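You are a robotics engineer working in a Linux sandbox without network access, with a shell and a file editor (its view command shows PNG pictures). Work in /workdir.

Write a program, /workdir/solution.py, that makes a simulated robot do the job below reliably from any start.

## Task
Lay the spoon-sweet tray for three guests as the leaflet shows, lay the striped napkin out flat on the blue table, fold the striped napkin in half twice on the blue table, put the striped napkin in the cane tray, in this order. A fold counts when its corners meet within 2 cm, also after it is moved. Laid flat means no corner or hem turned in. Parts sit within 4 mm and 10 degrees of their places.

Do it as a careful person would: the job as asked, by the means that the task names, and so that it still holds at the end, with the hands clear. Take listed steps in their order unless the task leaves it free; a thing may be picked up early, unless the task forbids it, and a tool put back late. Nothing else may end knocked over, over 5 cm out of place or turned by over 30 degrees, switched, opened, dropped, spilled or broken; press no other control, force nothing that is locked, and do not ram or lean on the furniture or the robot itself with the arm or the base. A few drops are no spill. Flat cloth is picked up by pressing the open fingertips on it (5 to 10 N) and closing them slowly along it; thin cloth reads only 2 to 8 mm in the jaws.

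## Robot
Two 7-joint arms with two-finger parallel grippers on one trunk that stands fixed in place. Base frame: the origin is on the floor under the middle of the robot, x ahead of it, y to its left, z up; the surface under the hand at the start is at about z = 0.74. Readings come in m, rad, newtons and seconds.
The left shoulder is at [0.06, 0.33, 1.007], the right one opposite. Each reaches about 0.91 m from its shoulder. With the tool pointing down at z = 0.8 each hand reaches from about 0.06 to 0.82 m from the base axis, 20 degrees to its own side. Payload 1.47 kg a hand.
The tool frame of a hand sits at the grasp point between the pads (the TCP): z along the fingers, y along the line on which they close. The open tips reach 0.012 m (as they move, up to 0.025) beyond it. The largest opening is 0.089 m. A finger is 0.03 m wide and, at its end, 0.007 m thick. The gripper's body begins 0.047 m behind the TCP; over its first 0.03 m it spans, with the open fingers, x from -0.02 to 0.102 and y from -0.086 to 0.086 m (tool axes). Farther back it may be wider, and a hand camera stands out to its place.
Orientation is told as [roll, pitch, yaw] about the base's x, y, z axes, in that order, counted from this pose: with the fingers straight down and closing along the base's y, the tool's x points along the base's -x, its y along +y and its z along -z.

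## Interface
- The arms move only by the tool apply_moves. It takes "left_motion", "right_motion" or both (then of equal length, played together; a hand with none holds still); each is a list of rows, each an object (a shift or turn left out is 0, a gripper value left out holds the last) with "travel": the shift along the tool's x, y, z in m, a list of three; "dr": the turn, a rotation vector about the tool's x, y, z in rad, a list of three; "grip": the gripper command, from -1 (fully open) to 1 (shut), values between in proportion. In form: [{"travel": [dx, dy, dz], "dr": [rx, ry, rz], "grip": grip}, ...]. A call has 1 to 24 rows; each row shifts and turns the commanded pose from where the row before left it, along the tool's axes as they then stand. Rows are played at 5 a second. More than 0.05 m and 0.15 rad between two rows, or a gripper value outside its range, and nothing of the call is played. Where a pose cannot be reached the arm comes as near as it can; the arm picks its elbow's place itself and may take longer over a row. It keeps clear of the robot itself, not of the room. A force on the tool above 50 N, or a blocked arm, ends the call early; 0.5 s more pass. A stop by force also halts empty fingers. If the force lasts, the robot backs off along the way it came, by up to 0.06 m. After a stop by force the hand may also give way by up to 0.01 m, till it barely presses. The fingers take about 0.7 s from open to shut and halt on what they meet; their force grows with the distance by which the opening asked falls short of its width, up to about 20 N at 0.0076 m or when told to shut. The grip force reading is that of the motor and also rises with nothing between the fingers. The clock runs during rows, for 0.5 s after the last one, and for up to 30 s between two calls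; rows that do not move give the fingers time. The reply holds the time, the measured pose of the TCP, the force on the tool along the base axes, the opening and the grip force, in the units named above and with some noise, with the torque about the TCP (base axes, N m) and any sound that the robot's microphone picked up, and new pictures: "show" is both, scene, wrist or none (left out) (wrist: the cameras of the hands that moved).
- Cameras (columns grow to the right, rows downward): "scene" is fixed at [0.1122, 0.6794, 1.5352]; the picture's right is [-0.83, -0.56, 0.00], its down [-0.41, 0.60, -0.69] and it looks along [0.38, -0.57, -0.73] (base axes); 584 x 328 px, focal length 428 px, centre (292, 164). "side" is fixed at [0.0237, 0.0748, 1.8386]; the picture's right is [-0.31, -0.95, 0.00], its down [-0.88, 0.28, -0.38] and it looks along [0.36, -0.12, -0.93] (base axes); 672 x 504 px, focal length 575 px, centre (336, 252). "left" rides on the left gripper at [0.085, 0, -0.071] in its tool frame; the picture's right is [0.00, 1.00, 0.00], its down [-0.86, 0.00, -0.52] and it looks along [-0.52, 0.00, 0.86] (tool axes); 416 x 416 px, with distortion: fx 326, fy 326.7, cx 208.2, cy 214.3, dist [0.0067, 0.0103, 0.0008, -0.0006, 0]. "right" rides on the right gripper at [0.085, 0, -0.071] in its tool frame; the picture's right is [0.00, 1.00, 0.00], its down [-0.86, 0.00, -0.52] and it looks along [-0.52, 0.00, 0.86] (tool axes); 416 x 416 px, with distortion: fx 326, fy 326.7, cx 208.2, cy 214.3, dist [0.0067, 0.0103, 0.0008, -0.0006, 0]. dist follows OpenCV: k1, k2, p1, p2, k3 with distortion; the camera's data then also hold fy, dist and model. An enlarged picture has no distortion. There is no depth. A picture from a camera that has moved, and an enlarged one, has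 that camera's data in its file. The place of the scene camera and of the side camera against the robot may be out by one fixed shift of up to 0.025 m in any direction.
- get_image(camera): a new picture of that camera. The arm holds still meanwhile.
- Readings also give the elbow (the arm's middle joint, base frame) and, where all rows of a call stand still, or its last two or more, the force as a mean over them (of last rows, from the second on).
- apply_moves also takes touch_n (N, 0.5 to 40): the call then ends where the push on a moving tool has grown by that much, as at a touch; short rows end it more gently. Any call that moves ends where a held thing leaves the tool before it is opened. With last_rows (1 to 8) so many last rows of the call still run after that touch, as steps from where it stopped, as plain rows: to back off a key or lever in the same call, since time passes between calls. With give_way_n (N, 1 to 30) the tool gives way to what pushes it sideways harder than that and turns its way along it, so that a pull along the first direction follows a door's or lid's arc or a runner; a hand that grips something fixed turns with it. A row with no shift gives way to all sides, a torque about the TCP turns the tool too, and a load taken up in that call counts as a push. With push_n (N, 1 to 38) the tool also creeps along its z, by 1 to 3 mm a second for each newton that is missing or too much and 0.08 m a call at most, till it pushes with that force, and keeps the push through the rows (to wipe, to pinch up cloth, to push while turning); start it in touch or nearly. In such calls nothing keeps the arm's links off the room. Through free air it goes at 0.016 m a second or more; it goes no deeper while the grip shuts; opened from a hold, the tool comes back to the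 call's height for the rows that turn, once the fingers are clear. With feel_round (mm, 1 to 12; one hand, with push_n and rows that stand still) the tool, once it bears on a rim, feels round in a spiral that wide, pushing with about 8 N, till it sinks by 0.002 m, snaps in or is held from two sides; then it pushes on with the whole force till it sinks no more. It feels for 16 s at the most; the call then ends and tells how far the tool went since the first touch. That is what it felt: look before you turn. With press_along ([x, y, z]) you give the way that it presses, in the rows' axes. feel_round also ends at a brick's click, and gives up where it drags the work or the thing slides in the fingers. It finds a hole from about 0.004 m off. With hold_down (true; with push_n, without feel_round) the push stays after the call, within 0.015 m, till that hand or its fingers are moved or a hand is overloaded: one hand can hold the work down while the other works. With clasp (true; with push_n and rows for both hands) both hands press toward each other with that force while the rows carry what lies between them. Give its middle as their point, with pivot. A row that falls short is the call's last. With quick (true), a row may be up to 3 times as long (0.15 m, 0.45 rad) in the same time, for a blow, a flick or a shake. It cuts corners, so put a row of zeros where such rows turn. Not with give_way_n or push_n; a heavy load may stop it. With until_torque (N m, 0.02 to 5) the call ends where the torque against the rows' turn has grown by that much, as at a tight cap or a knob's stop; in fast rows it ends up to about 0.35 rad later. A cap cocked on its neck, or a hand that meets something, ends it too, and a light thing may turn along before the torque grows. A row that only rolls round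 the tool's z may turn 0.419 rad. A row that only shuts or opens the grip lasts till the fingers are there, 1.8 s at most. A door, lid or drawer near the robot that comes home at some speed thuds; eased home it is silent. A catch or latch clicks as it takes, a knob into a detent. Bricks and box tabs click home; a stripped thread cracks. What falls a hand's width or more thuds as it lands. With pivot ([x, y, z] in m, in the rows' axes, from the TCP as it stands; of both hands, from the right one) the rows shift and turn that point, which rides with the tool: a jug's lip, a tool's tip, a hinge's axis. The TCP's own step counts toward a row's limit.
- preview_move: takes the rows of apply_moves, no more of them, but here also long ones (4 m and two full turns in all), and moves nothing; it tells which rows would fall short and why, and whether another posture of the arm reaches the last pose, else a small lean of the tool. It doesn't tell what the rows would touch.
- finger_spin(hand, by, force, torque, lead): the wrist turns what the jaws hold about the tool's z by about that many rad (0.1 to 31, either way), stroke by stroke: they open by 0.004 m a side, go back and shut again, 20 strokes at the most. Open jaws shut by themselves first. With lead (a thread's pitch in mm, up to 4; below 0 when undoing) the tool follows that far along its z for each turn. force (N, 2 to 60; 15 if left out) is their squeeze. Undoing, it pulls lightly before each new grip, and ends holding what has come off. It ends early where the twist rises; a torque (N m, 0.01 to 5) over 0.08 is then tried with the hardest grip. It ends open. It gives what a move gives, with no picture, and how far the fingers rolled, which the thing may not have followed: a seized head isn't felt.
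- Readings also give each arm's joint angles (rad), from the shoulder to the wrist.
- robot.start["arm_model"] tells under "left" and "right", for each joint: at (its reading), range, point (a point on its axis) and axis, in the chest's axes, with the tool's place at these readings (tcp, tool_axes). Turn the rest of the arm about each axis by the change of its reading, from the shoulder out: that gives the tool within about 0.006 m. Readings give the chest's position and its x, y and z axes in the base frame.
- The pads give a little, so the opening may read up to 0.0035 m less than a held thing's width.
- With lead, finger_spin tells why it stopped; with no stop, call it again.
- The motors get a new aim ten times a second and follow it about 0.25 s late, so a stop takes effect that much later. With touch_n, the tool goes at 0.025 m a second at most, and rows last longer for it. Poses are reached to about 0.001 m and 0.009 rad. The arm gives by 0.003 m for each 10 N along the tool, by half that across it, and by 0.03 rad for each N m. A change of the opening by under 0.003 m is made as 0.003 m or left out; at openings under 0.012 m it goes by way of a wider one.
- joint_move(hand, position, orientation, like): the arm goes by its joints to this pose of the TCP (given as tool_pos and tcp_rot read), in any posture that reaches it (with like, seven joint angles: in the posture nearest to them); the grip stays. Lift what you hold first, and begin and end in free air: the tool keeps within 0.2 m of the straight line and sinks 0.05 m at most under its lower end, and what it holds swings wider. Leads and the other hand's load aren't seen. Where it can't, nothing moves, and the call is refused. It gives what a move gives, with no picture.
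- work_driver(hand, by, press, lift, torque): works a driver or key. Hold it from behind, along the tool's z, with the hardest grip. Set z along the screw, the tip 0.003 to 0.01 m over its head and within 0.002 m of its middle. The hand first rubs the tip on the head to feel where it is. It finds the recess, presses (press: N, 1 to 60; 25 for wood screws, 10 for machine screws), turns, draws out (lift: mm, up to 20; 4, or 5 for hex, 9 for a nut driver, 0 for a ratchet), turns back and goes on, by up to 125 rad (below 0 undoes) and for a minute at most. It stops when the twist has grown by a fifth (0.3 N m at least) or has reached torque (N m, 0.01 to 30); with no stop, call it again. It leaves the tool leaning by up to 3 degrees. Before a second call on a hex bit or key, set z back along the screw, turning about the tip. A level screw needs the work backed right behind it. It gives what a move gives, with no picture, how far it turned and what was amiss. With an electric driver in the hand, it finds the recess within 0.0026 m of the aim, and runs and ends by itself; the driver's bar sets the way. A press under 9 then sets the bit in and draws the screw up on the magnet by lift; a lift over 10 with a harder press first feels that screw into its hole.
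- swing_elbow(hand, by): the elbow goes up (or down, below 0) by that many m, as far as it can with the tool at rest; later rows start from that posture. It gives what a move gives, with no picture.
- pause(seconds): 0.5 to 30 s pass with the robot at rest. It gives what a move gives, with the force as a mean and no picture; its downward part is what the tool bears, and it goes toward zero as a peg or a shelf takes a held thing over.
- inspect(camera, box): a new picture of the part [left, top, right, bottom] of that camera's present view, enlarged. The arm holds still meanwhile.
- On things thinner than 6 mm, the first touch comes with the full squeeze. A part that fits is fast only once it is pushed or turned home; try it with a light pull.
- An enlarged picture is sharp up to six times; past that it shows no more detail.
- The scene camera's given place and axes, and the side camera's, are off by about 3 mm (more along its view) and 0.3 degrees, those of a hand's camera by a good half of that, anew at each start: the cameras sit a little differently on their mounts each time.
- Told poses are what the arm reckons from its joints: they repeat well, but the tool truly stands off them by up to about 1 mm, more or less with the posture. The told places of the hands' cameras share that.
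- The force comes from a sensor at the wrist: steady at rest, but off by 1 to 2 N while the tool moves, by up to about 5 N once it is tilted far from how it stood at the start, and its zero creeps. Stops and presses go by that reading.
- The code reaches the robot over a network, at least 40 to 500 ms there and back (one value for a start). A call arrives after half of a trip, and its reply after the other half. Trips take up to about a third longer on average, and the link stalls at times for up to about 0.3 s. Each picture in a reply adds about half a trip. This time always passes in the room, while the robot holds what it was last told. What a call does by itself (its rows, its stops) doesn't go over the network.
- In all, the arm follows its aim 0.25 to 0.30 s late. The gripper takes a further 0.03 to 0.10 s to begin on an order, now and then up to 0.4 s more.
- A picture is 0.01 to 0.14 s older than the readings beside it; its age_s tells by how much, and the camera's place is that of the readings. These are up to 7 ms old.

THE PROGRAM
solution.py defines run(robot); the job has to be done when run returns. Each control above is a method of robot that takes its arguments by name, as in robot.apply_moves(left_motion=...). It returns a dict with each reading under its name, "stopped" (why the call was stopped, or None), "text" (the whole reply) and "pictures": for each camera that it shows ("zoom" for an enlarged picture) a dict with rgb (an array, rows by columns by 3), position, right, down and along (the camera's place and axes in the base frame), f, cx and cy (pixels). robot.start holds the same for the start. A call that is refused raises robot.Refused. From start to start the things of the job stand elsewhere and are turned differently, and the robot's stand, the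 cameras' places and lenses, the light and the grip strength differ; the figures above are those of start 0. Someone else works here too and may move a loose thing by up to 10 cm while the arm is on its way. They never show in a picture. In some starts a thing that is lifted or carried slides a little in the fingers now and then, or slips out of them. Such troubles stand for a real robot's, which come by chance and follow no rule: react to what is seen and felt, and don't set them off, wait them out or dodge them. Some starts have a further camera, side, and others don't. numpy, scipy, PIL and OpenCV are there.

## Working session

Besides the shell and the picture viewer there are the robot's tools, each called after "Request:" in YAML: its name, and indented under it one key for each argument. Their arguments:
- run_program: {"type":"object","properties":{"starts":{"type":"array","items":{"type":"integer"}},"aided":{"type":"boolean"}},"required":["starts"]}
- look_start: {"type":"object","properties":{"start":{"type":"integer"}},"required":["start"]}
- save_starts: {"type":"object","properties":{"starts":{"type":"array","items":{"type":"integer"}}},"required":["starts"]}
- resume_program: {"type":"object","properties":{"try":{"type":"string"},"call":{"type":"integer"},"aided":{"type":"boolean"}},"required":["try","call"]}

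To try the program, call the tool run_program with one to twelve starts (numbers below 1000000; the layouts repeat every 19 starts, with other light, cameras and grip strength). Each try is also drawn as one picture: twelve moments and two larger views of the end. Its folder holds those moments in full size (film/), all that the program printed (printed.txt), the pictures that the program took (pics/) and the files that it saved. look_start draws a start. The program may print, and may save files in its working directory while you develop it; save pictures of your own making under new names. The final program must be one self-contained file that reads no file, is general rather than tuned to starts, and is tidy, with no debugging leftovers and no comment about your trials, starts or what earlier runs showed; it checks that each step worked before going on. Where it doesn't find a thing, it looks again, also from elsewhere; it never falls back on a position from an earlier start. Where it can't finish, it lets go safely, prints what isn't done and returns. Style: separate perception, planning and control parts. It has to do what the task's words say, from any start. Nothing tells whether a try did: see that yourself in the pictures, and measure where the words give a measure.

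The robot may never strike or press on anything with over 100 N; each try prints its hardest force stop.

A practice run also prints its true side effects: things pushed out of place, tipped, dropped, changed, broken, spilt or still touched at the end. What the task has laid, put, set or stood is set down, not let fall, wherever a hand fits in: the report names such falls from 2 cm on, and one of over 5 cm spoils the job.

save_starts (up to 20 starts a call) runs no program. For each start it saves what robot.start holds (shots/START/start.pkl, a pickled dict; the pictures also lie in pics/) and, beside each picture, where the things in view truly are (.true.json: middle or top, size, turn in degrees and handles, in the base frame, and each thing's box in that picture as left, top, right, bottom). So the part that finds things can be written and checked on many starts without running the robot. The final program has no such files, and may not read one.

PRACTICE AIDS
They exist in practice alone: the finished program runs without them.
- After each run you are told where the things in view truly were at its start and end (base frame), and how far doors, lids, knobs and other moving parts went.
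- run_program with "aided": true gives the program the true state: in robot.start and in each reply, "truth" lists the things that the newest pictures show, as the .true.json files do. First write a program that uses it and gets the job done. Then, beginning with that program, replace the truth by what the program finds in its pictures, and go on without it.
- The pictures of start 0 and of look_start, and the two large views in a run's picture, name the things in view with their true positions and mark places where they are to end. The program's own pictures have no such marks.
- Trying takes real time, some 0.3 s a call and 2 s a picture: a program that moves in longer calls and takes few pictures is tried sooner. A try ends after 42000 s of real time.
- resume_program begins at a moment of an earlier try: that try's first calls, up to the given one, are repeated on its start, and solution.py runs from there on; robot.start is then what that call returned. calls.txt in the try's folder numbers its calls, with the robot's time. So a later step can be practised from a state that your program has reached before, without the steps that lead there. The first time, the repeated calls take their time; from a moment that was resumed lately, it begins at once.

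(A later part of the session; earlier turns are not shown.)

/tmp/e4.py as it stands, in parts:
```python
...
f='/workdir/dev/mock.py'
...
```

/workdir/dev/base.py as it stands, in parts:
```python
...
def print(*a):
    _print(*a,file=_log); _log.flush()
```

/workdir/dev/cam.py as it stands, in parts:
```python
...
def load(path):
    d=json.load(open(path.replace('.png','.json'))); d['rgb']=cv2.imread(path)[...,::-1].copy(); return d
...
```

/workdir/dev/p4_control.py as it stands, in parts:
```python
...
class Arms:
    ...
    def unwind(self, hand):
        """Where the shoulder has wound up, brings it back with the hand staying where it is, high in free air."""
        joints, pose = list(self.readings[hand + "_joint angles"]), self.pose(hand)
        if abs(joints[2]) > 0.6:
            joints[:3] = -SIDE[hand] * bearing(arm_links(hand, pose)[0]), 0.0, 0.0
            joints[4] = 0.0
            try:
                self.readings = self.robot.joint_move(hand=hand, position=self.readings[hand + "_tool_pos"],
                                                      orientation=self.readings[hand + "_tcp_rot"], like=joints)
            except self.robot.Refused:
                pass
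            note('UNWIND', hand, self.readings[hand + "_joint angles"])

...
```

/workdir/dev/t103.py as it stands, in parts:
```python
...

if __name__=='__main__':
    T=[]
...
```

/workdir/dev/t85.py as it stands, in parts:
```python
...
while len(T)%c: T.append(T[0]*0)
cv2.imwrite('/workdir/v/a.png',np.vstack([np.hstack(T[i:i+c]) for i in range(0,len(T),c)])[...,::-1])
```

Request:
run_program:
  starts: [359,360,361,362,363,364,365,366,367,368,369,373]

```text
start 359: the program ran to its end; ended at 1252 s after 528 calls; force stops 0; side effects: none; picture: runs/078_start359/film.png
truly, at the start (base frame, m): serving tray middle [0.507, 0.156, 0.761], turned -95.0 degrees; guest glass middle [0.638, 0.519, 0.778], turned -131.0 degrees; sweet dish middle [0.284, 0.322, 0.756], turned -142.0 degrees; sweet fork middle [0.256, 0.06, 0.8], turned -107.0 degrees; guest glass middle [0.552, 0.442, 0.778], turned 3.0 degrees; sweet dish middle [0.427, 0.437, 0.756], turned -121.0 degrees; sweet fork middle [0.249, 0.037, 0.8], turned -107.0 degrees; guest glass middle [0.383, 0.543, 0.778], turned 5.0 degrees; sweet dish middle [0.269, 0.227, 0.756], turned 175.0 degrees; sweet fork middle [0.247, 0.013, 0.8], turned -107.0 degrees; fig sweet jar middle [0.368, 0.13, 0.774], turned 1.0 degrees; striped napkin middle [0.403, -0.171, 0.755], its own corners [[0.322, -0.084, 0.741], [0.347, -0.138, 0.741], [0.49, -0.233, 0.741], [0.5, -0.122, 0.741]], 31% lying open; blue table top [0.555, 0.0, 0.74], turned 90.0 degrees; cane tray top [0.396, -0.445, 0.745], turned 76.0 degrees; fork block middle [0.251, 0.036, 0.757], turned -107.0 degrees; leaflet middle [0.745, 0.095, 0.873], turned -90.0 degrees
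truly, at the end (base frame, m): serving tray middle [0.507, 0.156, 0.761], turned -95.0 degrees; guest glass middle [0.546, 0.192, 0.786], turned 144.0 degrees; sweet dish middle [0.478, 0.199, 0.764], turned -168.0 degrees; sweet fork middle [0.464, 0.061, 0.808], turned 85.0 degrees; guest glass middle [0.54, 0.127, 0.786], turned -61.0 degrees; sweet dish middle [0.482, 0.264, 0.764], turned 169.0 degrees; sweet fork middle [0.462, 0.036, 0.808], turned -95.0 degrees; guest glass middle [0.551, 0.258, 0.786], turned -95.0 degrees; sweet dish middle [0.473, 0.134, 0.764], turned 150.0 degrees; sweet fork middle [0.467, 0.085, 0.808], turned -95.0 degrees; fig sweet jar middle [0.535, 0.053, 0.782], turned 6.0 degrees; striped napkin middle [0.391, -0.455, 0.748], its own corners [[0.308, -0.5, 0.748], [0.315, -0.503, 0.747], [0.312, -0.502, 0.746], [0.316, -0.506, 0.753]], 26% lying open; blue table top [0.555, 0.0, 0.74], turned 90.0 degrees; cane tray top [0.398, -0.45, 0.745], turned 77.0 degrees; cane tray middle [0.398, -0.45, 0.751], turned -103.0 degrees

start 360: the program ran to its end; ended at 1594 s after 677 calls; force stops 0; side effects: none; picture: runs/078_start360/film.png
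truly, at the start (base frame, m): serving tray middle [0.61, 0.044, 0.761], turned -83.0 degrees; guest glass middle [0.68, 0.445, 0.778], turned -64.0 degrees; sweet dish middle [0.379, 0.389, 0.756], turned -71.0 degrees; sweet fork middle [0.32, 0.073, 0.8], turned -84.0 degrees; guest glass middle [0.56, 0.486, 0.778], turned 107.0 degrees; sweet dish middle [0.408, 0.14, 0.756], turned -152.0 degrees; sweet fork middle [0.323, 0.049, 0.8], turned -84.0 degrees; guest glass middle [0.66, 0.362, 0.778], turned 64.0 degrees; sweet dish middle [0.45, 0.236, 0.756], turned -89.0 degrees; sweet fork middle [0.33, 0.026, 0.8], turned -84.0 degrees; fig sweet jar middle [0.553, 0.373, 0.774], turned 169.0 degrees; striped napkin middle [0.572, -0.213, 0.755], its own corners [[0.482, -0.139, 0.743], [0.51, -0.182, 0.741], [0.656, -0.252, 0.741], [0.622, -0.134, 0.741]], 30% lying open; blue table top [0.655, -0.05, 0.74], turned 90.0 degrees; cane tray top [0.582, -0.518, 0.745], turned 118.0 degrees; fork block middle [0.325, 0.049, 0.757], turned -84.0 degrees; leaflet middle [0.862, 0.084, 0.873], turned -91.0 degrees
truly, at the end (base frame, m): serving tray middle [0.61, 0.044, 0.761], turned -83.0 degrees; guest glass middle [0.641, 0.087, 0.786], turned -127.0 degrees; sweet dish middle [0.564, 0.144, 0.764], turned -124.0 degrees; sweet fork middle [0.585, -0.035, 0.808], turned 97.0 degrees; guest glass middle [0.635, 0.153, 0.786], turned 39.0 degrees; sweet dish middle [0.579, 0.015, 0.764], turned -166.0 degrees; sweet fork middle [0.59, -0.082, 0.808], turned 96.0 degrees; guest glass middle [0.649, 0.023, 0.786], turned 35.0 degrees; sweet dish middle [0.571, 0.08, 0.764], turned -117.0 degrees; sweet fork middle [0.588, -0.059, 0.808], turned -83.0 degrees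; fig sweet jar middle [0.657, -0.051, 0.782], turned -175.0 degrees; striped napkin middle [0.583, -0.523, 0.748], its own corners [[0.554, -0.609, 0.752], [0.562, -0.612, 0.746], [0.558, -0.613, 0.75], [0.554, -0.609, 0.751]], 27% lying open; blue table top [0.655, -0.05, 0.74], turned 90.0 degrees; cane tray top [0.58, -0.516, 0.745], turned 118.0 degrees

start 361: the program ran to its end; ended at 1380 s after 614 calls; force stops 0; side effects: none; picture: runs/078_start361/film.png
truly, at the start (base frame, m): serving tray middle [0.536, 0.117, 0.761], turned -98.0 degrees; guest glass middle [0.41, 0.405, 0.778], turned 129.0 degrees; sweet dish middle [0.271, 0.227, 0.756], turned 111.0 degrees; sweet fork middle [0.344, 0.09, 0.8], turned -78.0 degrees; guest glass middle [0.54, 0.428, 0.778], turned 31.0 degrees; sweet dish middle [0.361, 0.3, 0.756], turned -75.0 degrees; sweet fork middle [0.349, 0.066, 0.8], turned -78.0 degrees; guest glass middle [0.496, 0.326, 0.778], turned 56.0 degrees; sweet dish middle [0.449, -0.097, 0.756], turned -111.0 degrees; sweet fork middle [0.359, 0.044, 0.8], turned -78.0 degrees; fig sweet jar middle [0.374, 0.199, 0.774], turned 131.0 degrees; striped napkin middle [0.468, -0.205, 0.755], its own corners [[0.357, -0.154, 0.741], [0.399, -0.19, 0.741], [0.548, -0.212, 0.741], [0.526, -0.111, 0.742]], 32% lying open; blue table top [0.605, -0.05, 0.74], turned 90.0 degrees; cane tray top [0.466, -0.45, 0.745], turned 128.0 degrees; fork block middle [0.352, 0.067, 0.757], turned -78.0 degrees; cane tray middle [0.466, -0.45, 0.751], turned -52.0 degrees
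truly, at the end (base frame, m): serving tray middle [0.536, 0.117, 0.761], turned -98.0 degrees; guest glass middle [0.586, 0.215, 0.786], turned 51.0 degrees; sweet dish middle [0.517, 0.227, 0.764], turned -2.0 degrees; sweet fork middle [0.493, 0.048, 0.808], turned 82.0 degrees; guest glass middle [0.577, 0.152, 0.786], turned -46.0 degrees; sweet dish middle [0.509, 0.162, 0.764], turned -128.0 degrees; sweet fork middle [0.486, 0.0, 0.808], turned -98.0 degrees; guest glass middle [0.569, 0.087, 0.786], turned 4.0 degrees; sweet dish middle [0.499, 0.097, 0.764], turned -125.0 degrees; sweet fork middle [0.489, 0.024, 0.808], turned -98.0 degrees; fig sweet jar middle [0.559, 0.014, 0.782], turned 119.0 degrees; striped napkin middle [0.465, -0.459, 0.748], its own corners [[0.452, -0.55, 0.747], [0.453, -0.547, 0.748], [0.454, -0.548, 0.753], [0.454, -0.552, 0.746]], 27% lying open; blue table top [0.605, -0.05, 0.74], turned 90.0 degrees; cane tray top [0.466, -0.45, 0.745], turned 128.0 degrees; cane tray middle [0.466, -0.45, 0.751], turned -52.0 degrees

start 362: the program ran to its end; ended at 1119 s after 538 calls; force stops 0; side effects: none; picture: runs/078_start362/film.png
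truly, at the start (base frame, m): serving tray middle [0.639, 0.168, 0.761], turned -98.0 degrees; guest glass middle [0.553, 0.379, 0.778], turned 1.0 degrees; sweet dish middle [0.465, 0.143, 0.756], turned -66.0 degrees; sweet fork middle [0.371, 0.148, 0.8], turned -94.0 degrees; guest glass middle [0.655, 0.409, 0.778], turned 173.0 degrees; sweet dish middle [0.732, 0.514, 0.756], turned -83.0 degrees; sweet fork middle [0.369, 0.124, 0.8], turned -94.0 degrees; guest glass middle [0.408, 0.442, 0.778], turned 123.0 degrees; sweet dish middle [0.44, 0.342, 0.756], turned 71.0 degrees; sweet fork middle [0.373, 0.099, 0.8], turned -94.0 degrees; fig sweet jar middle [0.42, -0.049, 0.774], turned -66.0 degrees; striped napkin middle [0.553, -0.135, 0.755], its own corners [[0.462, -0.07, 0.741], [0.481, -0.1, 0.741], [0.651, -0.175, 0.741], [0.624, -0.059, 0.741]], 31% lying open; blue table top [0.705, 0.05, 0.74], turned 90.0 degrees; cane tray top [0.606, -0.383, 0.745], turned 85.0 degrees; fork block middle [0.372, 0.123, 0.757], turned -94.0 degrees; cane tray middle [0.606, -0.383, 0.751], turned -95.0 degrees
truly, at the end (base frame, m): serving tray middle [0.639, 0.168, 0.761], turned -98.0 degrees; guest glass middle [0.673, 0.139, 0.786], turned -55.0 degrees; sweet dish middle [0.602, 0.149, 0.764], turned -101.0 degrees; sweet fork middle [0.592, 0.076, 0.808], turned 82.0 degrees; guest glass middle [0.679, 0.202, 0.786], turned 96.0 degrees; sweet dish middle [0.621, 0.278, 0.764], turned -56.0 degrees; sweet fork middle [0.588, 0.051, 0.808], turned -98.0 degrees; guest glass middle [0.691, 0.268, 0.786], turned 156.0 degrees; sweet dish middle [0.613, 0.213, 0.764], turned 14.0 degrees; sweet fork middle [0.595, 0.099, 0.808], turned -98.0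 degrees; fig sweet jar middle [0.662, 0.065, 0.782], turned -44.0 degrees; striped napkin middle [0.602, -0.388, 0.749], its own corners [[0.541, -0.447, 0.749], [0.546, -0.44, 0.745], [0.527, -0.448, 0.751], [0.543, -0.45, 0.749]], 26% lying open; blue table top [0.705, 0.05, 0.74], turned 90.0 degrees; cane tray top [0.608, -0.382, 0.745], turned 85.0 degrees

start 363: the program ran to its end; ended at 1124 s after 584 calls; force stops 0; side effects: none; picture: runs/078_start363/film.png
truly, at the start (base frame, m): serving tray middle [0.552, 0.145, 0.761], turned -79.0 degrees; guest glass middle [0.343, 0.307, 0.778], turned -174.0 degrees; sweet dish middle [0.425, 0.537, 0.756], turned 131.0 degrees; sweet fork middle [0.377, 0.152, 0.8], turned -87.0 degrees; guest glass middle [0.507, 0.425, 0.778], turned -89.0 degrees; sweet dish middle [0.394, -0.044, 0.756], turned 73.0 degrees; sweet fork middle [0.378, 0.128, 0.8], turned -87.0 degrees; guest glass middle [0.56, 0.351, 0.778], turned -61.0 degrees; sweet dish middle [0.36, 0.407, 0.756], turned 65.0 degrees; sweet fork middle [0.385, 0.105, 0.8], turned -87.0 degrees; fig sweet jar middle [0.669, 0.389, 0.774], turned -111.0 degrees; striped napkin middle [0.59, -0.136, 0.754], its own corners [[0.525, -0.038, 0.741], [0.532, -0.092, 0.741], [0.675, -0.21, 0.741], [0.687, -0.086, 0.742]], 31% lying open; blue table top [0.655, 0.05, 0.74], turned 90.0 degrees; cane tray top [0.504, -0.424, 0.745], turned 107.0 degrees; fork block middle [0.381, 0.128, 0.757], turned -87.0 degrees
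truly, at the end (base frame, m): serving tray middle [0.552, 0.145, 0.761], turned -79.0 degrees; guest glass middle [0.579, 0.192, 0.786], turned 141.0 degrees; sweet dish middle [0.5, 0.24, 0.764], turned 62.0 degrees; sweet fork middle [0.533, 0.065, 0.808], turned 101.0 degrees; guest glass middle [0.569, 0.254, 0.786], turned -150.0 degrees; sweet dish middle [0.524, 0.112, 0.764], turned 84.0 degrees; sweet fork middle [0.541, 0.019, 0.808], turned -79.0 degrees; guest glass middle [0.592, 0.128, 0.786], turned -97.0 degrees; sweet dish middle [0.513, 0.177, 0.764], turned 9.0 degrees; sweet fork middle [0.537, 0.042, 0.808], turned -79.0 degrees; fig sweet jar middle [0.607, 0.052, 0.782], turned -141.0 degrees; striped napkin middle [0.508, -0.435, 0.749], its own corners [[0.465, -0.514, 0.747], [0.46, -0.513, 0.747], [0.459, -0.515, 0.752], [0.47, -0.516, 0.746]], 26% lying open; blue table top [0.655, 0.05, 0.74], turned 90.0 degrees; cane tray top [0.505, -0.425, 0.745], turned 107.0 degrees

start 364: the program ran to its end; ended at 1033 s after 499 calls; force stops 0; side effects: none; picture: runs/078_start364/film.png
truly, at the start (base frame, m): serving tray middle [0.547, 0.307, 0.761], turned 179.0 degrees; guest glass middle [0.61, 0.614, 0.778], turned 96.0 degrees; sweet dish middle [0.35, 0.435, 0.756], turned -75.0 degrees; sweet fork middle [0.354, 0.165, 0.8], turned -88.0 degrees; guest glass middle [0.473, 0.483, 0.778], turned -132.0 degrees; sweet dish middle [0.442, 0.066, 0.756], turned 164.0 degrees; sweet fork middle [0.355, 0.141, 0.8], turned -88.0 degrees; guest glass middle [0.467, 0.592, 0.778], turned 16.0 degrees; sweet dish middle [0.344, 0.267, 0.756], turned 86.0 degrees; sweet fork middle [0.362, 0.117, 0.8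], turned -88.0 degrees; fig sweet jar middle [0.541, 0.13, 0.774], turned 20.0 degrees; striped napkin middle [0.555, -0.143, 0.757], its own corners [[0.453, -0.093, 0.741], [0.492, -0.126, 0.74], [0.652, -0.17, 0.741], [0.611, -0.056, 0.744]], 31% lying open; blue table top [0.655, 0.05, 0.74], turned 90.0 degrees; cane tray top [0.518, -0.403, 0.745], turned 58.0 degrees; fork block middle [0.358, 0.141, 0.757], turned -88.0 degrees
truly, at the end (base frame, m): serving tray middle [0.547, 0.307, 0.761], turned 179.0 degrees; guest glass middle [0.652, 0.269, 0.786], turned 65.0 degrees; sweet dish middle [0.587, 0.341, 0.764], turned -57.0 degrees; sweet fork middle [0.424, 0.347, 0.808], turned 179.0 degrees; guest glass middle [0.522, 0.271, 0.786], turned -158.0 degrees; sweet dish middle [0.653, 0.339, 0.764], turned -122.0 degrees; sweet fork middle [0.472, 0.346, 0.808], turned -1.0 degrees; guest glass middle [0.587, 0.27, 0.786], turned -25.0 degrees; sweet dish middle [0.522, 0.342, 0.764], turned 141.0 degrees; sweet fork middle [0.448, 0.346, 0.808], turned -1.0 degrees; fig sweet jar middle [0.446, 0.272, 0.782], turned 40.0 degrees; striped napkin middle [0.523, -0.409, 0.748], its own corners [[0.538, -0.497, 0.753], [0.546, -0.495, 0.748], [0.543, -0.498, 0.749], [0.535, -0.502, 0.748]], 27% lying open; blue table top [0.655, 0.05, 0.74], turned 90.0 degrees; cane tray top [0.518, -0.404, 0.745], turned 58.0 degrees

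start 365: the program ran to its end; ended at 1230 s after 595 calls; force stops 0; side effects: none; picture: runs/078_start365/film.png
truly, at the start (base frame, m): serving tray middle [0.659, 0.161, 0.761], turned -85.0 degrees; guest glass middle [0.589, 0.51, 0.778], turned -46.0 degrees; sweet dish middle [0.456, 0.215, 0.756], turned 45.0 degrees; sweet fork middle [0.368, 0.094, 0.8], turned -90.0 degrees; guest glass middle [0.738, 0.478, 0.778], turned 169.0 degrees; sweet dish middle [0.434, -0.114, 0.756], turned -166.0 degrees; sweet fork middle [0.368, 0.07, 0.8], turned -90.0 degrees; guest glass middle [0.579, 0.387, 0.778], turned 10.0 degrees; sweet dish middle [0.524, 0.105, 0.756], turned -177.0 degrees; sweet fork middle [0.374, 0.046, 0.8], turned -90.0 degrees; fig sweet jar middle [0.443, 0.466, 0.774], turned 85.0 degrees; striped napkin middle [0.571, -0.184, 0.756], its own corners [[0.468, -0.134, 0.742], [0.498, -0.182, 0.741], [0.658, -0.188, 0.741], [0.639, -0.1, 0.741]], 30% lying open; blue table top [0.705, 0.0, 0.74], turned 90.0 degrees; cane tray top [0.579, -0.453, 0.745], turned 126.0 degrees; fork block middle [0.371, 0.07, 0.757], turned -90.0 degrees
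truly, at the end (base frame, m): serving tray middle [0.659, 0.161, 0.761], turned -85.0 degrees; guest glass middle [0.684, 0.27, 0.786], turned -121.0 degrees; sweet dish middle [0.621, 0.198, 0.764], turned 15.0 degrees; sweet fork middle [0.633, 0.06, 0.808], turned 95.0 degrees; guest glass middle [0.69, 0.204, 0.786], turned 94.0 degrees; sweet dish middle [0.614, 0.262, 0.764], turned -161.0 degrees; sweet fork middle [0.636, 0.035, 0.808], turned -85.0 degrees; guest glass middle [0.696, 0.14, 0.786], turned -35.0 degrees; sweet dish middle [0.627, 0.133, 0.764], turned 163.0 degrees; sweet fork middle [0.632, 0.084, 0.808], turned -85.0 degrees; fig sweet jar middle [0.703, 0.066, 0.782], turned 39.0 degrees; striped napkin middle [0.58, -0.462, 0.749], its own corners [[0.561, -0.551, 0.75], [0.57, -0.534, 0.759], [0.562, -0.553, 0.746], [0.563, -0.551, 0.747]], 26% lying open; blue table top [0.705, 0.0, 0.74], turned 90.0 degrees; cane tray top [0.579, -0.453, 0.745], turned 126.0 degrees

start 366: the program ran to its end; ended at 1077 s after 511 calls; force stops 0; side effects: none; picture: runs/078_start366/film.png
truly, at the start (base frame, m): serving tray middle [0.5, 0.161, 0.761], turned -88.0 degrees; guest glass middle [0.548, 0.362, 0.778], turned 13.0 degrees; sweet dish middle [0.247, 0.571, 0.756], turned -149.0 degrees; sweet fork middle [0.229, 0.097, 0.8], turned -84.0 degrees; guest glass middle [0.446, 0.391, 0.778], turned -71.0 degrees; sweet dish middle [0.266, 0.238, 0.756], turned 27.0 degrees; sweet fork middle [0.232, 0.073, 0.8], turned -84.0 degrees; guest glass middle [0.665, 0.523, 0.778], turned -148.0 degrees; sweet dish middle [0.356, 0.393, 0.756], turned -42.0 degrees; sweet fork middle [0.239, 0.05, 0.8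], turned -84.0 degrees; fig sweet jar middle [0.368, 0.093, 0.774], turned 10.0 degrees; striped napkin middle [0.443, -0.072, 0.755], its own corners [[0.349, -0.006, 0.741], [0.369, -0.031, 0.741], [0.537, -0.113, 0.741], [0.535, -0.006, 0.741]], 31% lying open; blue table top [0.555, 0.05, 0.74], turned 90.0 degrees; cane tray top [0.367, -0.377, 0.745], turned 111.0 degrees; fork block middle [0.234, 0.073, 0.757], turned -84.0 degrees; leaflet middle [0.787, 0.086, 0.873], turned -90.0 degrees
truly, at the end (base frame, m): serving tray middle [0.5, 0.161, 0.761], turned -88.0 degrees; guest glass middle [0.536, 0.136, 0.786], turned -36.0 degrees; sweet dish middle [0.461, 0.266, 0.764], turned 109.0 degrees; sweet fork middle [0.469, 0.085, 0.808], turned 92.0 degrees; guest glass middle [0.535, 0.203, 0.786], turned -136.0 degrees; sweet dish middle [0.468, 0.135, 0.764], turned 8.0 degrees; sweet fork middle [0.47, 0.037, 0.808], turned -88.0 degrees; guest glass middle [0.534, 0.268, 0.786], turned 135.0 degrees; sweet dish middle [0.464, 0.202, 0.764], turned -100.0 degrees; sweet fork middle [0.469, 0.061, 0.808], turned -88.0 degrees; fig sweet jar middle [0.541, 0.063, 0.782], turned 17.0 degrees; striped napkin middle [0.366, -0.383, 0.748], its own corners [[0.328, -0.466, 0.751], [0.34, -0.46, 0.761], [0.328, -0.466, 0.746], [0.329, -0.468, 0.747]], 26% lying open; cane tray top [0.37, -0.377, 0.745], turned 112.0 degrees; cane tray middle [0.37, -0.377, 0.751], turned -68.0 degrees

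start 367: the program ran to its end; ended at 1632 s after 747 calls; force stops 0; side effects: none; picture: runs/078_start367/film.png
truly, at the start (base frame, m): serving tray middle [0.587, 0.133, 0.761], turned 97.0 degrees; guest glass middle [0.51, 0.386, 0.778], turned 24.0 degrees; sweet dish middle [0.587, 0.474, 0.756], turned -128.0 degrees; sweet fork middle [0.392, 0.166, 0.8], turned -74.0 degrees; guest glass middle [0.688, 0.409, 0.778], turned 110.0 degrees; sweet dish middle [0.481, 0.522, 0.756], turned 177.0 degrees; sweet fork middle [0.398, 0.143, 0.8], turned -74.0 degrees; guest glass middle [0.674, 0.534, 0.778], turned 107.0 degrees; sweet dish middle [0.405, 0.371, 0.756], turned 119.0 degrees; sweet fork middle [0.41, 0.121, 0.8], turned -74.0 degrees; fig sweet jar middle [0.358, -0.063, 0.774], turned -71.0 degrees; striped napkin middle [0.524, -0.186, 0.754], its own corners [[0.444, -0.099, 0.741], [0.47, -0.148, 0.741], [0.616, -0.259, 0.741], [0.63, -0.158, 0.741]], 31% lying open; blue table top [0.705, 0.0, 0.74], turned 90.0 degrees; cane tray top [0.61, -0.466, 0.745], turned 111.0 degrees; fork block middle [0.401, 0.143, 0.757], turned -74.0 degrees
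truly, at the end (base frame, m): serving tray middle [0.587, 0.133, 0.761], turned 97.0 degrees; guest glass middle [0.549, 0.153, 0.786], turned -18.0 degrees; sweet dish middle [0.625, 0.1, 0.764], turned 175.0 degrees; sweet fork middle [0.609, 0.261, 0.808], turned 97.0 degrees; guest glass middle [0.555, 0.09, 0.786], turned 54.0 degrees; sweet dish middle [0.634, 0.036, 0.764], turned 109.0 degrees; sweet fork middle [0.615, 0.213, 0.808], turned -83.0 degrees; guest glass middle [0.564, 0.024, 0.786], turned 33.0 degrees; sweet dish middle [0.617, 0.162, 0.764], turned 70.0 degrees; sweet fork middle [0.612, 0.237, 0.808], turned -83.0 degrees; fig sweet jar middle [0.537, 0.229, 0.782], turned -28.0 degrees; striped napkin middle [0.606, -0.473, 0.748], its own corners [[0.582, -0.556, 0.749], [0.57, -0.558, 0.746], [0.565, -0.556, 0.747], [0.569, -0.557, 0.75]], 27% lying open; blue table top [0.705, 0.0, 0.74], turned 90.0 degrees; cane tray top [0.61, -0.466, 0.745], turned 111.0 degrees

start 368: the program ran to its end; ended at 1367 s after 643 calls; force stops 0; side effects: none; picture: runs/078_start368/film.png
truly, at the start (base frame, m): serving tray middle [0.59, 0.126, 0.761], turned -176.0 degrees; guest glass middle [0.709, 0.383, 0.778], turned 109.0 degrees; sweet dish middle [0.377, 0.187, 0.756], turned -134.0 degrees; sweet fork middle [0.383, 0.074, 0.8], turned -92.0 degrees; guest glass middle [0.629, 0.423, 0.778], turned 74.0 degrees; sweet dish middle [0.421, 0.289, 0.756], turned -155.0 degrees; sweet fork middle [0.382, 0.05, 0.8], turned -92.0 degrees; guest glass middle [0.513, 0.368, 0.778], turned 163.0 degrees; sweet dish middle [0.415, 0.507, 0.756], turned -98.0 degrees; sweet fork middle [0.387, 0.026, 0.8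], turned -92.0 degrees; fig sweet jar middle [0.395, -0.078, 0.774], turned 94.0 degrees; striped napkin middle [0.574, -0.196, 0.755], its own corners [[0.484, -0.122, 0.743], [0.498, -0.165, 0.741], [0.663, -0.242, 0.741], [0.672, -0.146, 0.741]], 31% lying open; blue table top [0.705, 0.0, 0.74], turned 90.0 degrees; cane tray top [0.516, -0.434, 0.745], turned 68.0 degrees; fork block middle [0.385, 0.05, 0.757], turned -92.0 degrees; cane tray middle [0.516, -0.434, 0.751], turned -112.0 degrees
truly, at the end (base frame, m): serving tray middle [0.59, 0.126, 0.761], turned -176.0 degrees; guest glass middle [0.632, 0.094, 0.786], turned 84.0 degrees; sweet dish middle [0.563, 0.158, 0.764], turned -144.0 degrees; sweet fork middle [0.489, 0.157, 0.808], turned -176.0 degrees; guest glass middle [0.697, 0.099, 0.786], turned 43.0 degrees; sweet dish middle [0.627, 0.163, 0.764], turned 174.0 degrees; sweet fork middle [0.513, 0.159, 0.808], turned 4.0 degrees; guest glass middle [0.568, 0.089, 0.786], turned 131.0 degrees; sweet dish middle [0.694, 0.167, 0.764], turned -159.0 degrees; sweet fork middle [0.465, 0.155, 0.808], turned 4.0 degrees; fig sweet jar middle [0.493, 0.084, 0.782], turned 113.0 degrees; striped napkin middle [0.511, -0.438, 0.749], its own corners [[0.426, -0.474, 0.754], [0.43, -0.476, 0.747], [0.426, -0.474, 0.746], [0.432, -0.477, 0.76]], 26% lying open; blue table top [0.705, 0.0, 0.74], turned 90.0 degrees; cane tray top [0.515, -0.435, 0.745], turned 69.0 degrees

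start 369: the program ran to its end; ended at 985 s after 520 calls; force stops 0; side effects: none; picture: runs/078_start369/film.png
truly, at the start (base frame, m): serving tray middle [0.651, 0.208, 0.761], turned 82.0 degrees; guest glass middle [0.498, 0.275, 0.778], turned -64.0 degrees; sweet dish middle [0.382, 0.398, 0.756], turned -40.0 degrees; sweet fork middle [0.391, 0.26, 0.8], turned -105.0 degrees; guest glass middle [0.53, 0.426, 0.778], turned 120.0 degrees; sweet dish middle [0.522, 0.55, 0.756], turned -107.0 degrees; sweet fork middle [0.385, 0.236, 0.8], turned -105.0 degrees; guest glass middle [0.624, 0.441, 0.778], turned -11.0 degrees; sweet dish middle [0.485, 0.098, 0.756], turned -71.0 degrees; sweet fork middle [0.384, 0.212, 0.8], turned -105.0 degrees; fig sweet jar middle [0.729, 0.46, 0.774], turned -23.0 degrees; striped napkin middle [0.569, -0.094, 0.754], its own corners [[0.496, 0.003, 0.741], [0.505, -0.051, 0.741], [0.653, -0.157, 0.741], [0.675, -0.054, 0.741]], 32% lying open; blue table top [0.705, 0.1, 0.74], turned 90.0 degrees; cane tray top [0.46, -0.329, 0.745], turned 80.0 degrees; fork block middle [0.388, 0.236, 0.757], turned -105.0 degrees; cane tray middle [0.46, -0.329, 0.751], turned -100.0 degrees
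truly, at the end (base frame, m): serving tray middle [0.651, 0.208, 0.761], turned 82.0 degrees; guest glass middle [0.62, 0.239, 0.786], turned -116.0 degrees; sweet dish middle [0.679, 0.166, 0.764], turned -107.0 degrees; sweet fork middle [0.698, 0.302, 0.808], turned -98.0 degrees; guest glass middle [0.6, 0.11, 0.786], turned 42.0 degrees; sweet dish middle [0.67, 0.101, 0.764], turned 168.0 degrees; sweet fork middle [0.701, 0.325, 0.808], turned 82.0 degrees; guest glass middle [0.609, 0.174, 0.786], turned -88.0 degrees; sweet dish middle [0.688, 0.229, 0.764], turned -100.0 degrees; sweet fork middle [0.695, 0.279, 0.808], turned 82.0 degrees; fig sweet jar middle [0.629, 0.314, 0.782], turned -35.0 degrees; striped napkin middle [0.456, -0.333, 0.748], its own corners [[0.379, -0.386, 0.748], [0.378, -0.383, 0.748], [0.38, -0.384, 0.756], [0.383, -0.388, 0.746]], 26% lying open; blue table top [0.705, 0.1, 0.74], turned 90.0 degrees; cane tray top [0.461, -0.329, 0.745], turned 80.0 degrees

start 373: the program ran to its end; ended at 1195 s after 711 calls; force stops 0; side effects: none; picture: runs/078_start373/film.png
truly, at the start (base frame, m): serving tray middle [0.576, 0.188, 0.761], turned -91.0 degrees; guest glass middle [0.486, 0.5, 0.778], turned 63.0 degrees; sweet dish middle [0.655, 0.618, 0.756], turned 164.0 degrees; sweet fork middle [0.331, 0.151, 0.8], turned -97.0 degrees; guest glass middle [0.347, 0.513, 0.778], turned -124.0 degrees; sweet dish middle [0.445, 0.377, 0.756], turned -93.0 degrees; sweet fork middle [0.328, 0.127, 0.8], turned -97.0 degrees; guest glass middle [0.449, 0.246, 0.778], turned 61.0 degrees; sweet dish middle [0.355, 0.366, 0.756], turned 163.0 degrees; sweet fork middle [0.33, 0.103, 0.8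], turned -97.0 degrees; fig sweet jar middle [0.441, 0.144, 0.774], turned -108.0 degrees; striped napkin middle [0.508, -0.042, 0.756], its own corners [[0.399, 0.0, 0.741], [0.44, -0.036, 0.741], [0.592, -0.049, 0.741], [0.527, 0.047, 0.769]], 33% lying open; blue table top [0.655, 0.1, 0.74], turned 90.0 degrees; cane tray top [0.416, -0.315, 0.745], turned 100.0 degrees; fork block middle [0.331, 0.127, 0.757], turned -97.0 degrees; cane tray middle [0.416, -0.315, 0.751], turned -80.0 degrees
truly, at the end (base frame, m): serving tray middle [0.576, 0.188, 0.761], turned -91.0 degrees; guest glass middle [0.613, 0.228, 0.786], turned -20.0 degrees; sweet dish middle [0.545, 0.295, 0.764], turned 85.0 degrees; sweet fork middle [0.54, 0.089, 0.808], turned 89.0 degrees; guest glass middle [0.614, 0.292, 0.786], turned 139.0 degrees; sweet dish middle [0.542, 0.165, 0.764], turned -156.0 degrees; sweet fork middle [0.539, 0.066, 0.808], turned -91.0 degrees; guest glass middle [0.611, 0.161, 0.786], turned 25.0 degrees; sweet dish middle [0.543, 0.228, 0.764], turned 108.0 degrees; sweet fork middle [0.54, 0.114, 0.808], turned -91.0 degrees; fig sweet jar middle [0.611, 0.088, 0.782], turned -104.0 degrees; striped napkin middle [0.412, -0.322, 0.748], its own corners [[0.355, -0.396, 0.749], [0.359, -0.396, 0.749], [0.364, -0.396, 0.749], [0.357, -0.397, 0.746]], 26% lying open; blue table top [0.655, 0.1, 0.74], turned 90.0 degrees; cane tray top [0.416, -0.314, 0.745], turned 100.0 degrees
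```

```bash
cd /workdir/dev; cat > judge.py <<'EOF'
import numpy as np
def judge(n,tray,G,D,F,J,C):
    c,s=np.cos(np.radians(tray[2])),np.sin(np.radians(tray[2])); R=np.array([[c,-s],[s,c]]); loc=lambda P:(np.array(P)[:,:2]-tray[:2])@R
    seats={'g':[(x,35.9) for x in (25,-40,-105)],'d':[(x,-34.1) for x in (25,-40,-105)],'f':[(99.1+x,-35.7) for x in(-24,0,24)],'j':[(100,35.9)]}
    out=[]
    for k,P in zip('gdfj',(G,D,F,[J])):
        o=[min((p-np.array(q) for q in seats[k]),key=np.linalg.norm) for p in loc(P)]
        out.append(k+' '+' '.join('%.1f'%np.linalg.norm(e) if k!='f' else '(%.1f,%.1f)'%tuple(e) for e in o))
    C=np.array(C,float); d=C[:,None]-C
    print(n,'E3 %.1f E2 %.1f'%(np.linalg.norm(d,axis=-1).max(),np.linalg.norm(d[...,:2],axis=-1).max()),'|',' | '.join(out),'| yaw',[int((f[2]-tray[2]+90)%180-90) for f in F])
EOF
cat > j078.py <<'EOF'
from judge import *
judge(359,(507,156,-95),[(546,192),(540,127),(551,258)],[(478,199),(482,264),(473,134)],[(464,61,85),(462,36,-95),(467,85,-95)],(535,53),[[308,-500,748],[315,-503,747],[312,-502,746],[316,-506,753]])
judge(360,(610,44,-83),[(641,87),(635,153),(649,23)],[(564,144),(579,15),(571,80)],[(585,-35,97),(590,-82,96),(588,-59,-83)],(657,-51),[[554,-609,752],[562,-612,746],[558,-613,750],[554,-609,751]])
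judge(361,(536,117,-98),[(586,215),(577,152),(569,87)],[(517,227),(509,162),(499,97)],[(493,48,82),(486,0,-98),(489,24,-98)],(559,14),[[452,-550,747],[453,-547,748],[454,-548,753],[454,-552,746]])
judge(362,(639,168,-98),[(673,139),(679,202),(691,268)],[(602,149),(621,278),(613,213)],[(592,76,82),(588,51,-98),(595,99,-98)],(662,65),[[541,-447,749],[546,-440,745],[527,-448,751],[543,-450,749]])
judge(363,(552,145,-79),[(579,192),(569,254),(592,128)],[(500,240),(524,112),(513,177)],[(533,65,101),(541,19,-79),(537,42,-79)],(607,52),[[465,-514,747],[460,-513,747],[459,-515,752],[470,-516,746]])
judge(364,(547,307,179),[(652,269),(522,271),(587,270)],[(587,341),(653,339),(522,342)],[(424,347,179),(472,346,-1),(448,346,-1)],(446,272),[[538,-497,753],[546,-495,748],[543,-498,749],[535,-502,748]])
judge(365,(659,161,-85),[(684,270),(690,204),(696,140)],[(621,198),(614,262),(627,133)],[(633,60,95),(636,35,-85),(632,84,-85)],(703,66),[[561,-551,750],[570,-534,759],[562,-553,746],[563,-551,747]])
judge(366,(500,161,-88),[(536,136),(535,203),(534,268)],[(461,266),(468,135),(464,202)],[(469,85,92),(470,37,-88),(469,61,-88)],(541,63),[[328,-466,751],[340,-460,761],[328,-466,746],[329,-468,747]])
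judge(367,(587,133,97),[(549,153),(555,90),(564,24)],[(625,100),(634,36),(617,162)],[(609,261,97),(615,213,-83),(612,237,-83)],(537,229),[[582,-556,749],[570,-558,746],[565,-556,747],[569,-557,750]])
judge(368,(590,126,-176),[(632,94),(697,99),(568,89)],[(563,158),(627,163),(694,167)],[(489,157,-176),(513,159,4),(465,155,4)],(493,84),[[426,-474,754],[430,-476,747],[426,-474,746],[432,-477,760]])
judge(369,(651,208,82),[(620,239),(600,110),(609,174)],[(679,166),(670,101),(688,229)],[(698,302,-98),(701,325,82),(695,279,82)],(629,314),[[379,-386,748],[378,-383,748],[380,-384,756],[383,-388,746]])
judge(373,(576,188,-91),[(613,228),(614,292),(611,161)],[(545,295),(542,165),(543,228)],[(540,89,89),(539,66,-91),(540,114,-91)],(611,88),[[355,-396,749],[359,-396,749],[364,-396,749],[357,-397,746]])
EOF
python3 j078.py; cat /workdir/runs/078*/printed.txt; ls /workdir/runs/078_start365/pics | tail -12; ls /workdir/runs/078_start365 /workdir/runs/078_start365/film; cp ../solution.py old/final_078.py
```

```text
359 E3 11.2 E2 10.0 | g 0.8 1.1 1.1 | d 1.5 0.5 2.2 | f (-0.7,1.1) (0.4,1.3) (-0.9,2.0) | j 1.0 | yaw [0, 0, 0]
360 E3 10.4 E2 8.5 | g 1.1 2.2 0.6 | d 0.6 0.2 0.5 | f (0.3,1.3) (-0.5,0.5) (0.5,1.3) | j 0.8 | yaw [0, -1, 0]
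361 E3 8.1 E2 5.1 | g 1.0 0.4 1.0 | d 1.3 1.4 0.2 | f (-0.8,2.7) (-0.3,2.5) (-0.5,2.1) | j 1.7 | yaw [0, 0, 0]
362 E3 21.5 E2 20.6 | g 2.1 1.3 2.1 | d 1.0 1.7 2.3 | f (-1.5,2.0) (-0.1,1.5) (-0.6,1.7) | j 1.7 | yaw [0, 0, 0]
363 E3 12.6 E2 11.0 | g 1.1 2.0 0.7 | d 2.2 2.1 2.2 | f (-0.2,1.8) (-1.5,0.9) (-0.9,1.3) | j 1.8 | yaw [0, 0, 0]
364 E3 13.0 E2 13.0 | g 0.7 0.8 0.8 | d 0.8 0.5 0.8 | f (0.6,-2.1) (0.6,-2.0) (0.6,-1.6) | j 0.9 | yaw [0, 0, 0]
365 E3 24.4 E2 20.6 | g 2.1 1.3 1.2 | d 0.6 2.0 0.2 | f (-0.8,1.0) (0.4,1.8) (-0.7,2.1) | j 1.6 | yaw [0, 0, 0]
366 E3 20.1 E2 13.6 | g 1.5 0.9 2.0 | d 1.8 1.2 2.3 | f (-0.2,2.1) (-0.2,1.4) (-0.2,1.2) | j 1.8 | yaw [0, 0, 0]
367 E3 17.1 E2 17.0 | g 0.8 1.6 0.4 | d 2.6 3.1 0.8 | f (1.3,-1.7) (0.9,-1.8) (1.1,-1.8) | j 2.5 | yaw [0, 0, 0]
368 E3 15.5 E2 6.7 | g 1.1 1.5 0.7 | d 0.4 0.6 1.7 | f (-0.5,-2.3) (-0.6,-2.6) (-0.4,-1.9) | j 0.8 | yaw [0, 0, 0]
369 E3 11.2 E2 7.1 | g 1.6 1.3 1.1 | d 2.4 1.7 1.0 | f (0.5,2.2) (-0.3,2.5) (1.3,2.0) | j 2.0 | yaw [0, 0, 0]
373 E3 9.0 E2 9.0 | g 0.8 0.4 1.5 | d 1.9 1.5 0.7 | f (0.5,1.4) (-0.5,0.8) (-0.5,1.0) | j 1.0 | yaw [0, 0, 0]
622_right.json
622_right.png
630_right.json
630_right.png
636_right.json
636_right.png
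638_right.json
638_right.png
647_right.json
647_right.png
650_left.json
650_left.png
/workdir/runs/078_start365:
calls.txt
film
film.png
pics
printed.txt
solution.py

/workdir/runs/078_start365/film:
00_0s.png
01_38s.png
02_98s.png
03_143s.png
04_202s.png
05_283s.png
06_395s.png
07_549s.png
08_766s.png
09_895s.png
10_1053s.png
11_1230s.png
```

```bash
cd /workdir/dev; for s in 362 365 366; do ls ../runs/078_start$s/pics | grep png | tail -22 | tr '\n' ' '; echo; done; cat ../runs/078_start365/pics/*zoom.json; echo; cat > t107.py <<'EOF'
# last stages of final-build runs, rectified: t107.py 'NNN' starts...
import sys,glob,json,cv2,numpy as np
def pic(f):
    p=json.load(open(f[:-3]+'json')); p['rgb']=cv2.imread(f); return p
def proj(p,P):
    L=(P-p['position'])@np.array([p['right'],p['down'],p['along']]).T; x,y=L[...,0]/L[...,2],L[...,1]/L[...,2]
    k1,k2,p1,p2,_=p.get('dist',[0]*5); r=x*x+y*y; g=1+k1*r+k2*r*r
    return (np.stack([p['cx']+p['f']*(x*g+2*p1*x*y+p2*(r+2*x*x)),p['cy']+p.get('fy',p['f'])*(y*g+p1*(r+2*y*y)+2*p2*x*y)],-1)-.5).astype(np.float32)
if __name__=='__main__':
    rows=[]
    for s in sys.argv[2:]:
        F=sorted(glob.glob(f'/workdir/runs/{sys.argv[1]}_start{s}/pics/*.png'),key=lambda f:int(f.split('/')[-1].split('_')[0])); z=[i for i,f in enumerate(F) if 'zoom' in f][-1]; T=[]
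        for f in F[z-3:z+9]:
            im=cv2.resize(cv2.imread(f),(260,260),interpolation=cv2.INTER_AREA); cv2.putText(im,s+' '+f.split('/')[-1][:-4],(4,14),0,.45,(0,255,255),1); T.append(im)
        T+=[T[0]*0]*(12-len(T)); rows+=[np.hstack(T[:6]),np.hstack(T[6:])]
    cv2.imwrite('/workdir/v/a.png',np.vstack(rows))
EOF
python3 t107.py 078 362 365 366
```

```text
469_right.png 484_right.png 486_right.png 492_right.png 494_right.png 500_right.png 504_left.png 510_right.png 525_right.png 527_right.png 535_right.png 546_right.png 547_zoom.png 549_right.png 557_right.png 559_right.png 568_right.png 570_right.png 578_right.png 584_right.png 586_right.png 590_left.png 
528_right.png 532_right.png 546_right.png 548_right.png 554_right.png 558_left.png 563_right.png 577_right.png 579_right.png 587_right.png 598_right.png 599_zoom.png 601_right.png 609_right.png 611_right.png 620_right.png 622_right.png 630_right.png 636_right.png 638_right.png 647_right.png 650_left.png 
419_right.png 429_right.png 432_right.png 448_right.png 452_right.png 468_right.png 470_right.png 477_right.png 480_left.png 484_right.png 500_right.png 502_right.png 513_right.png 522_right.png 523_zoom.png 525_right.png 534_right.png 541_right.png 548_right.png 550_right.png 559_right.png 563_left.png 
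{"position": [0.5582, -0.5136, 1.1971], "right": [-0.3437, -0.9391, 0.0006], "down": [-0.9201, 0.3369, 0.1999], "along": [-0.1879, 0.0681, -0.9798], "f": 886.5, "cx": 198.8, "cy": 321.4, "age_s": 0.027}{"position": [0.5593, -0.5124, 1.1963], "right": [-0.3463, -0.9382, 0.0022], "down": [-0.9188, 0.3396, 0.2013], "along": [-0.1896, 0.0677, -0.9795], "f": 886.5, "cx": 204.2, "cy": 324.1, "age_s": 0.031}
```

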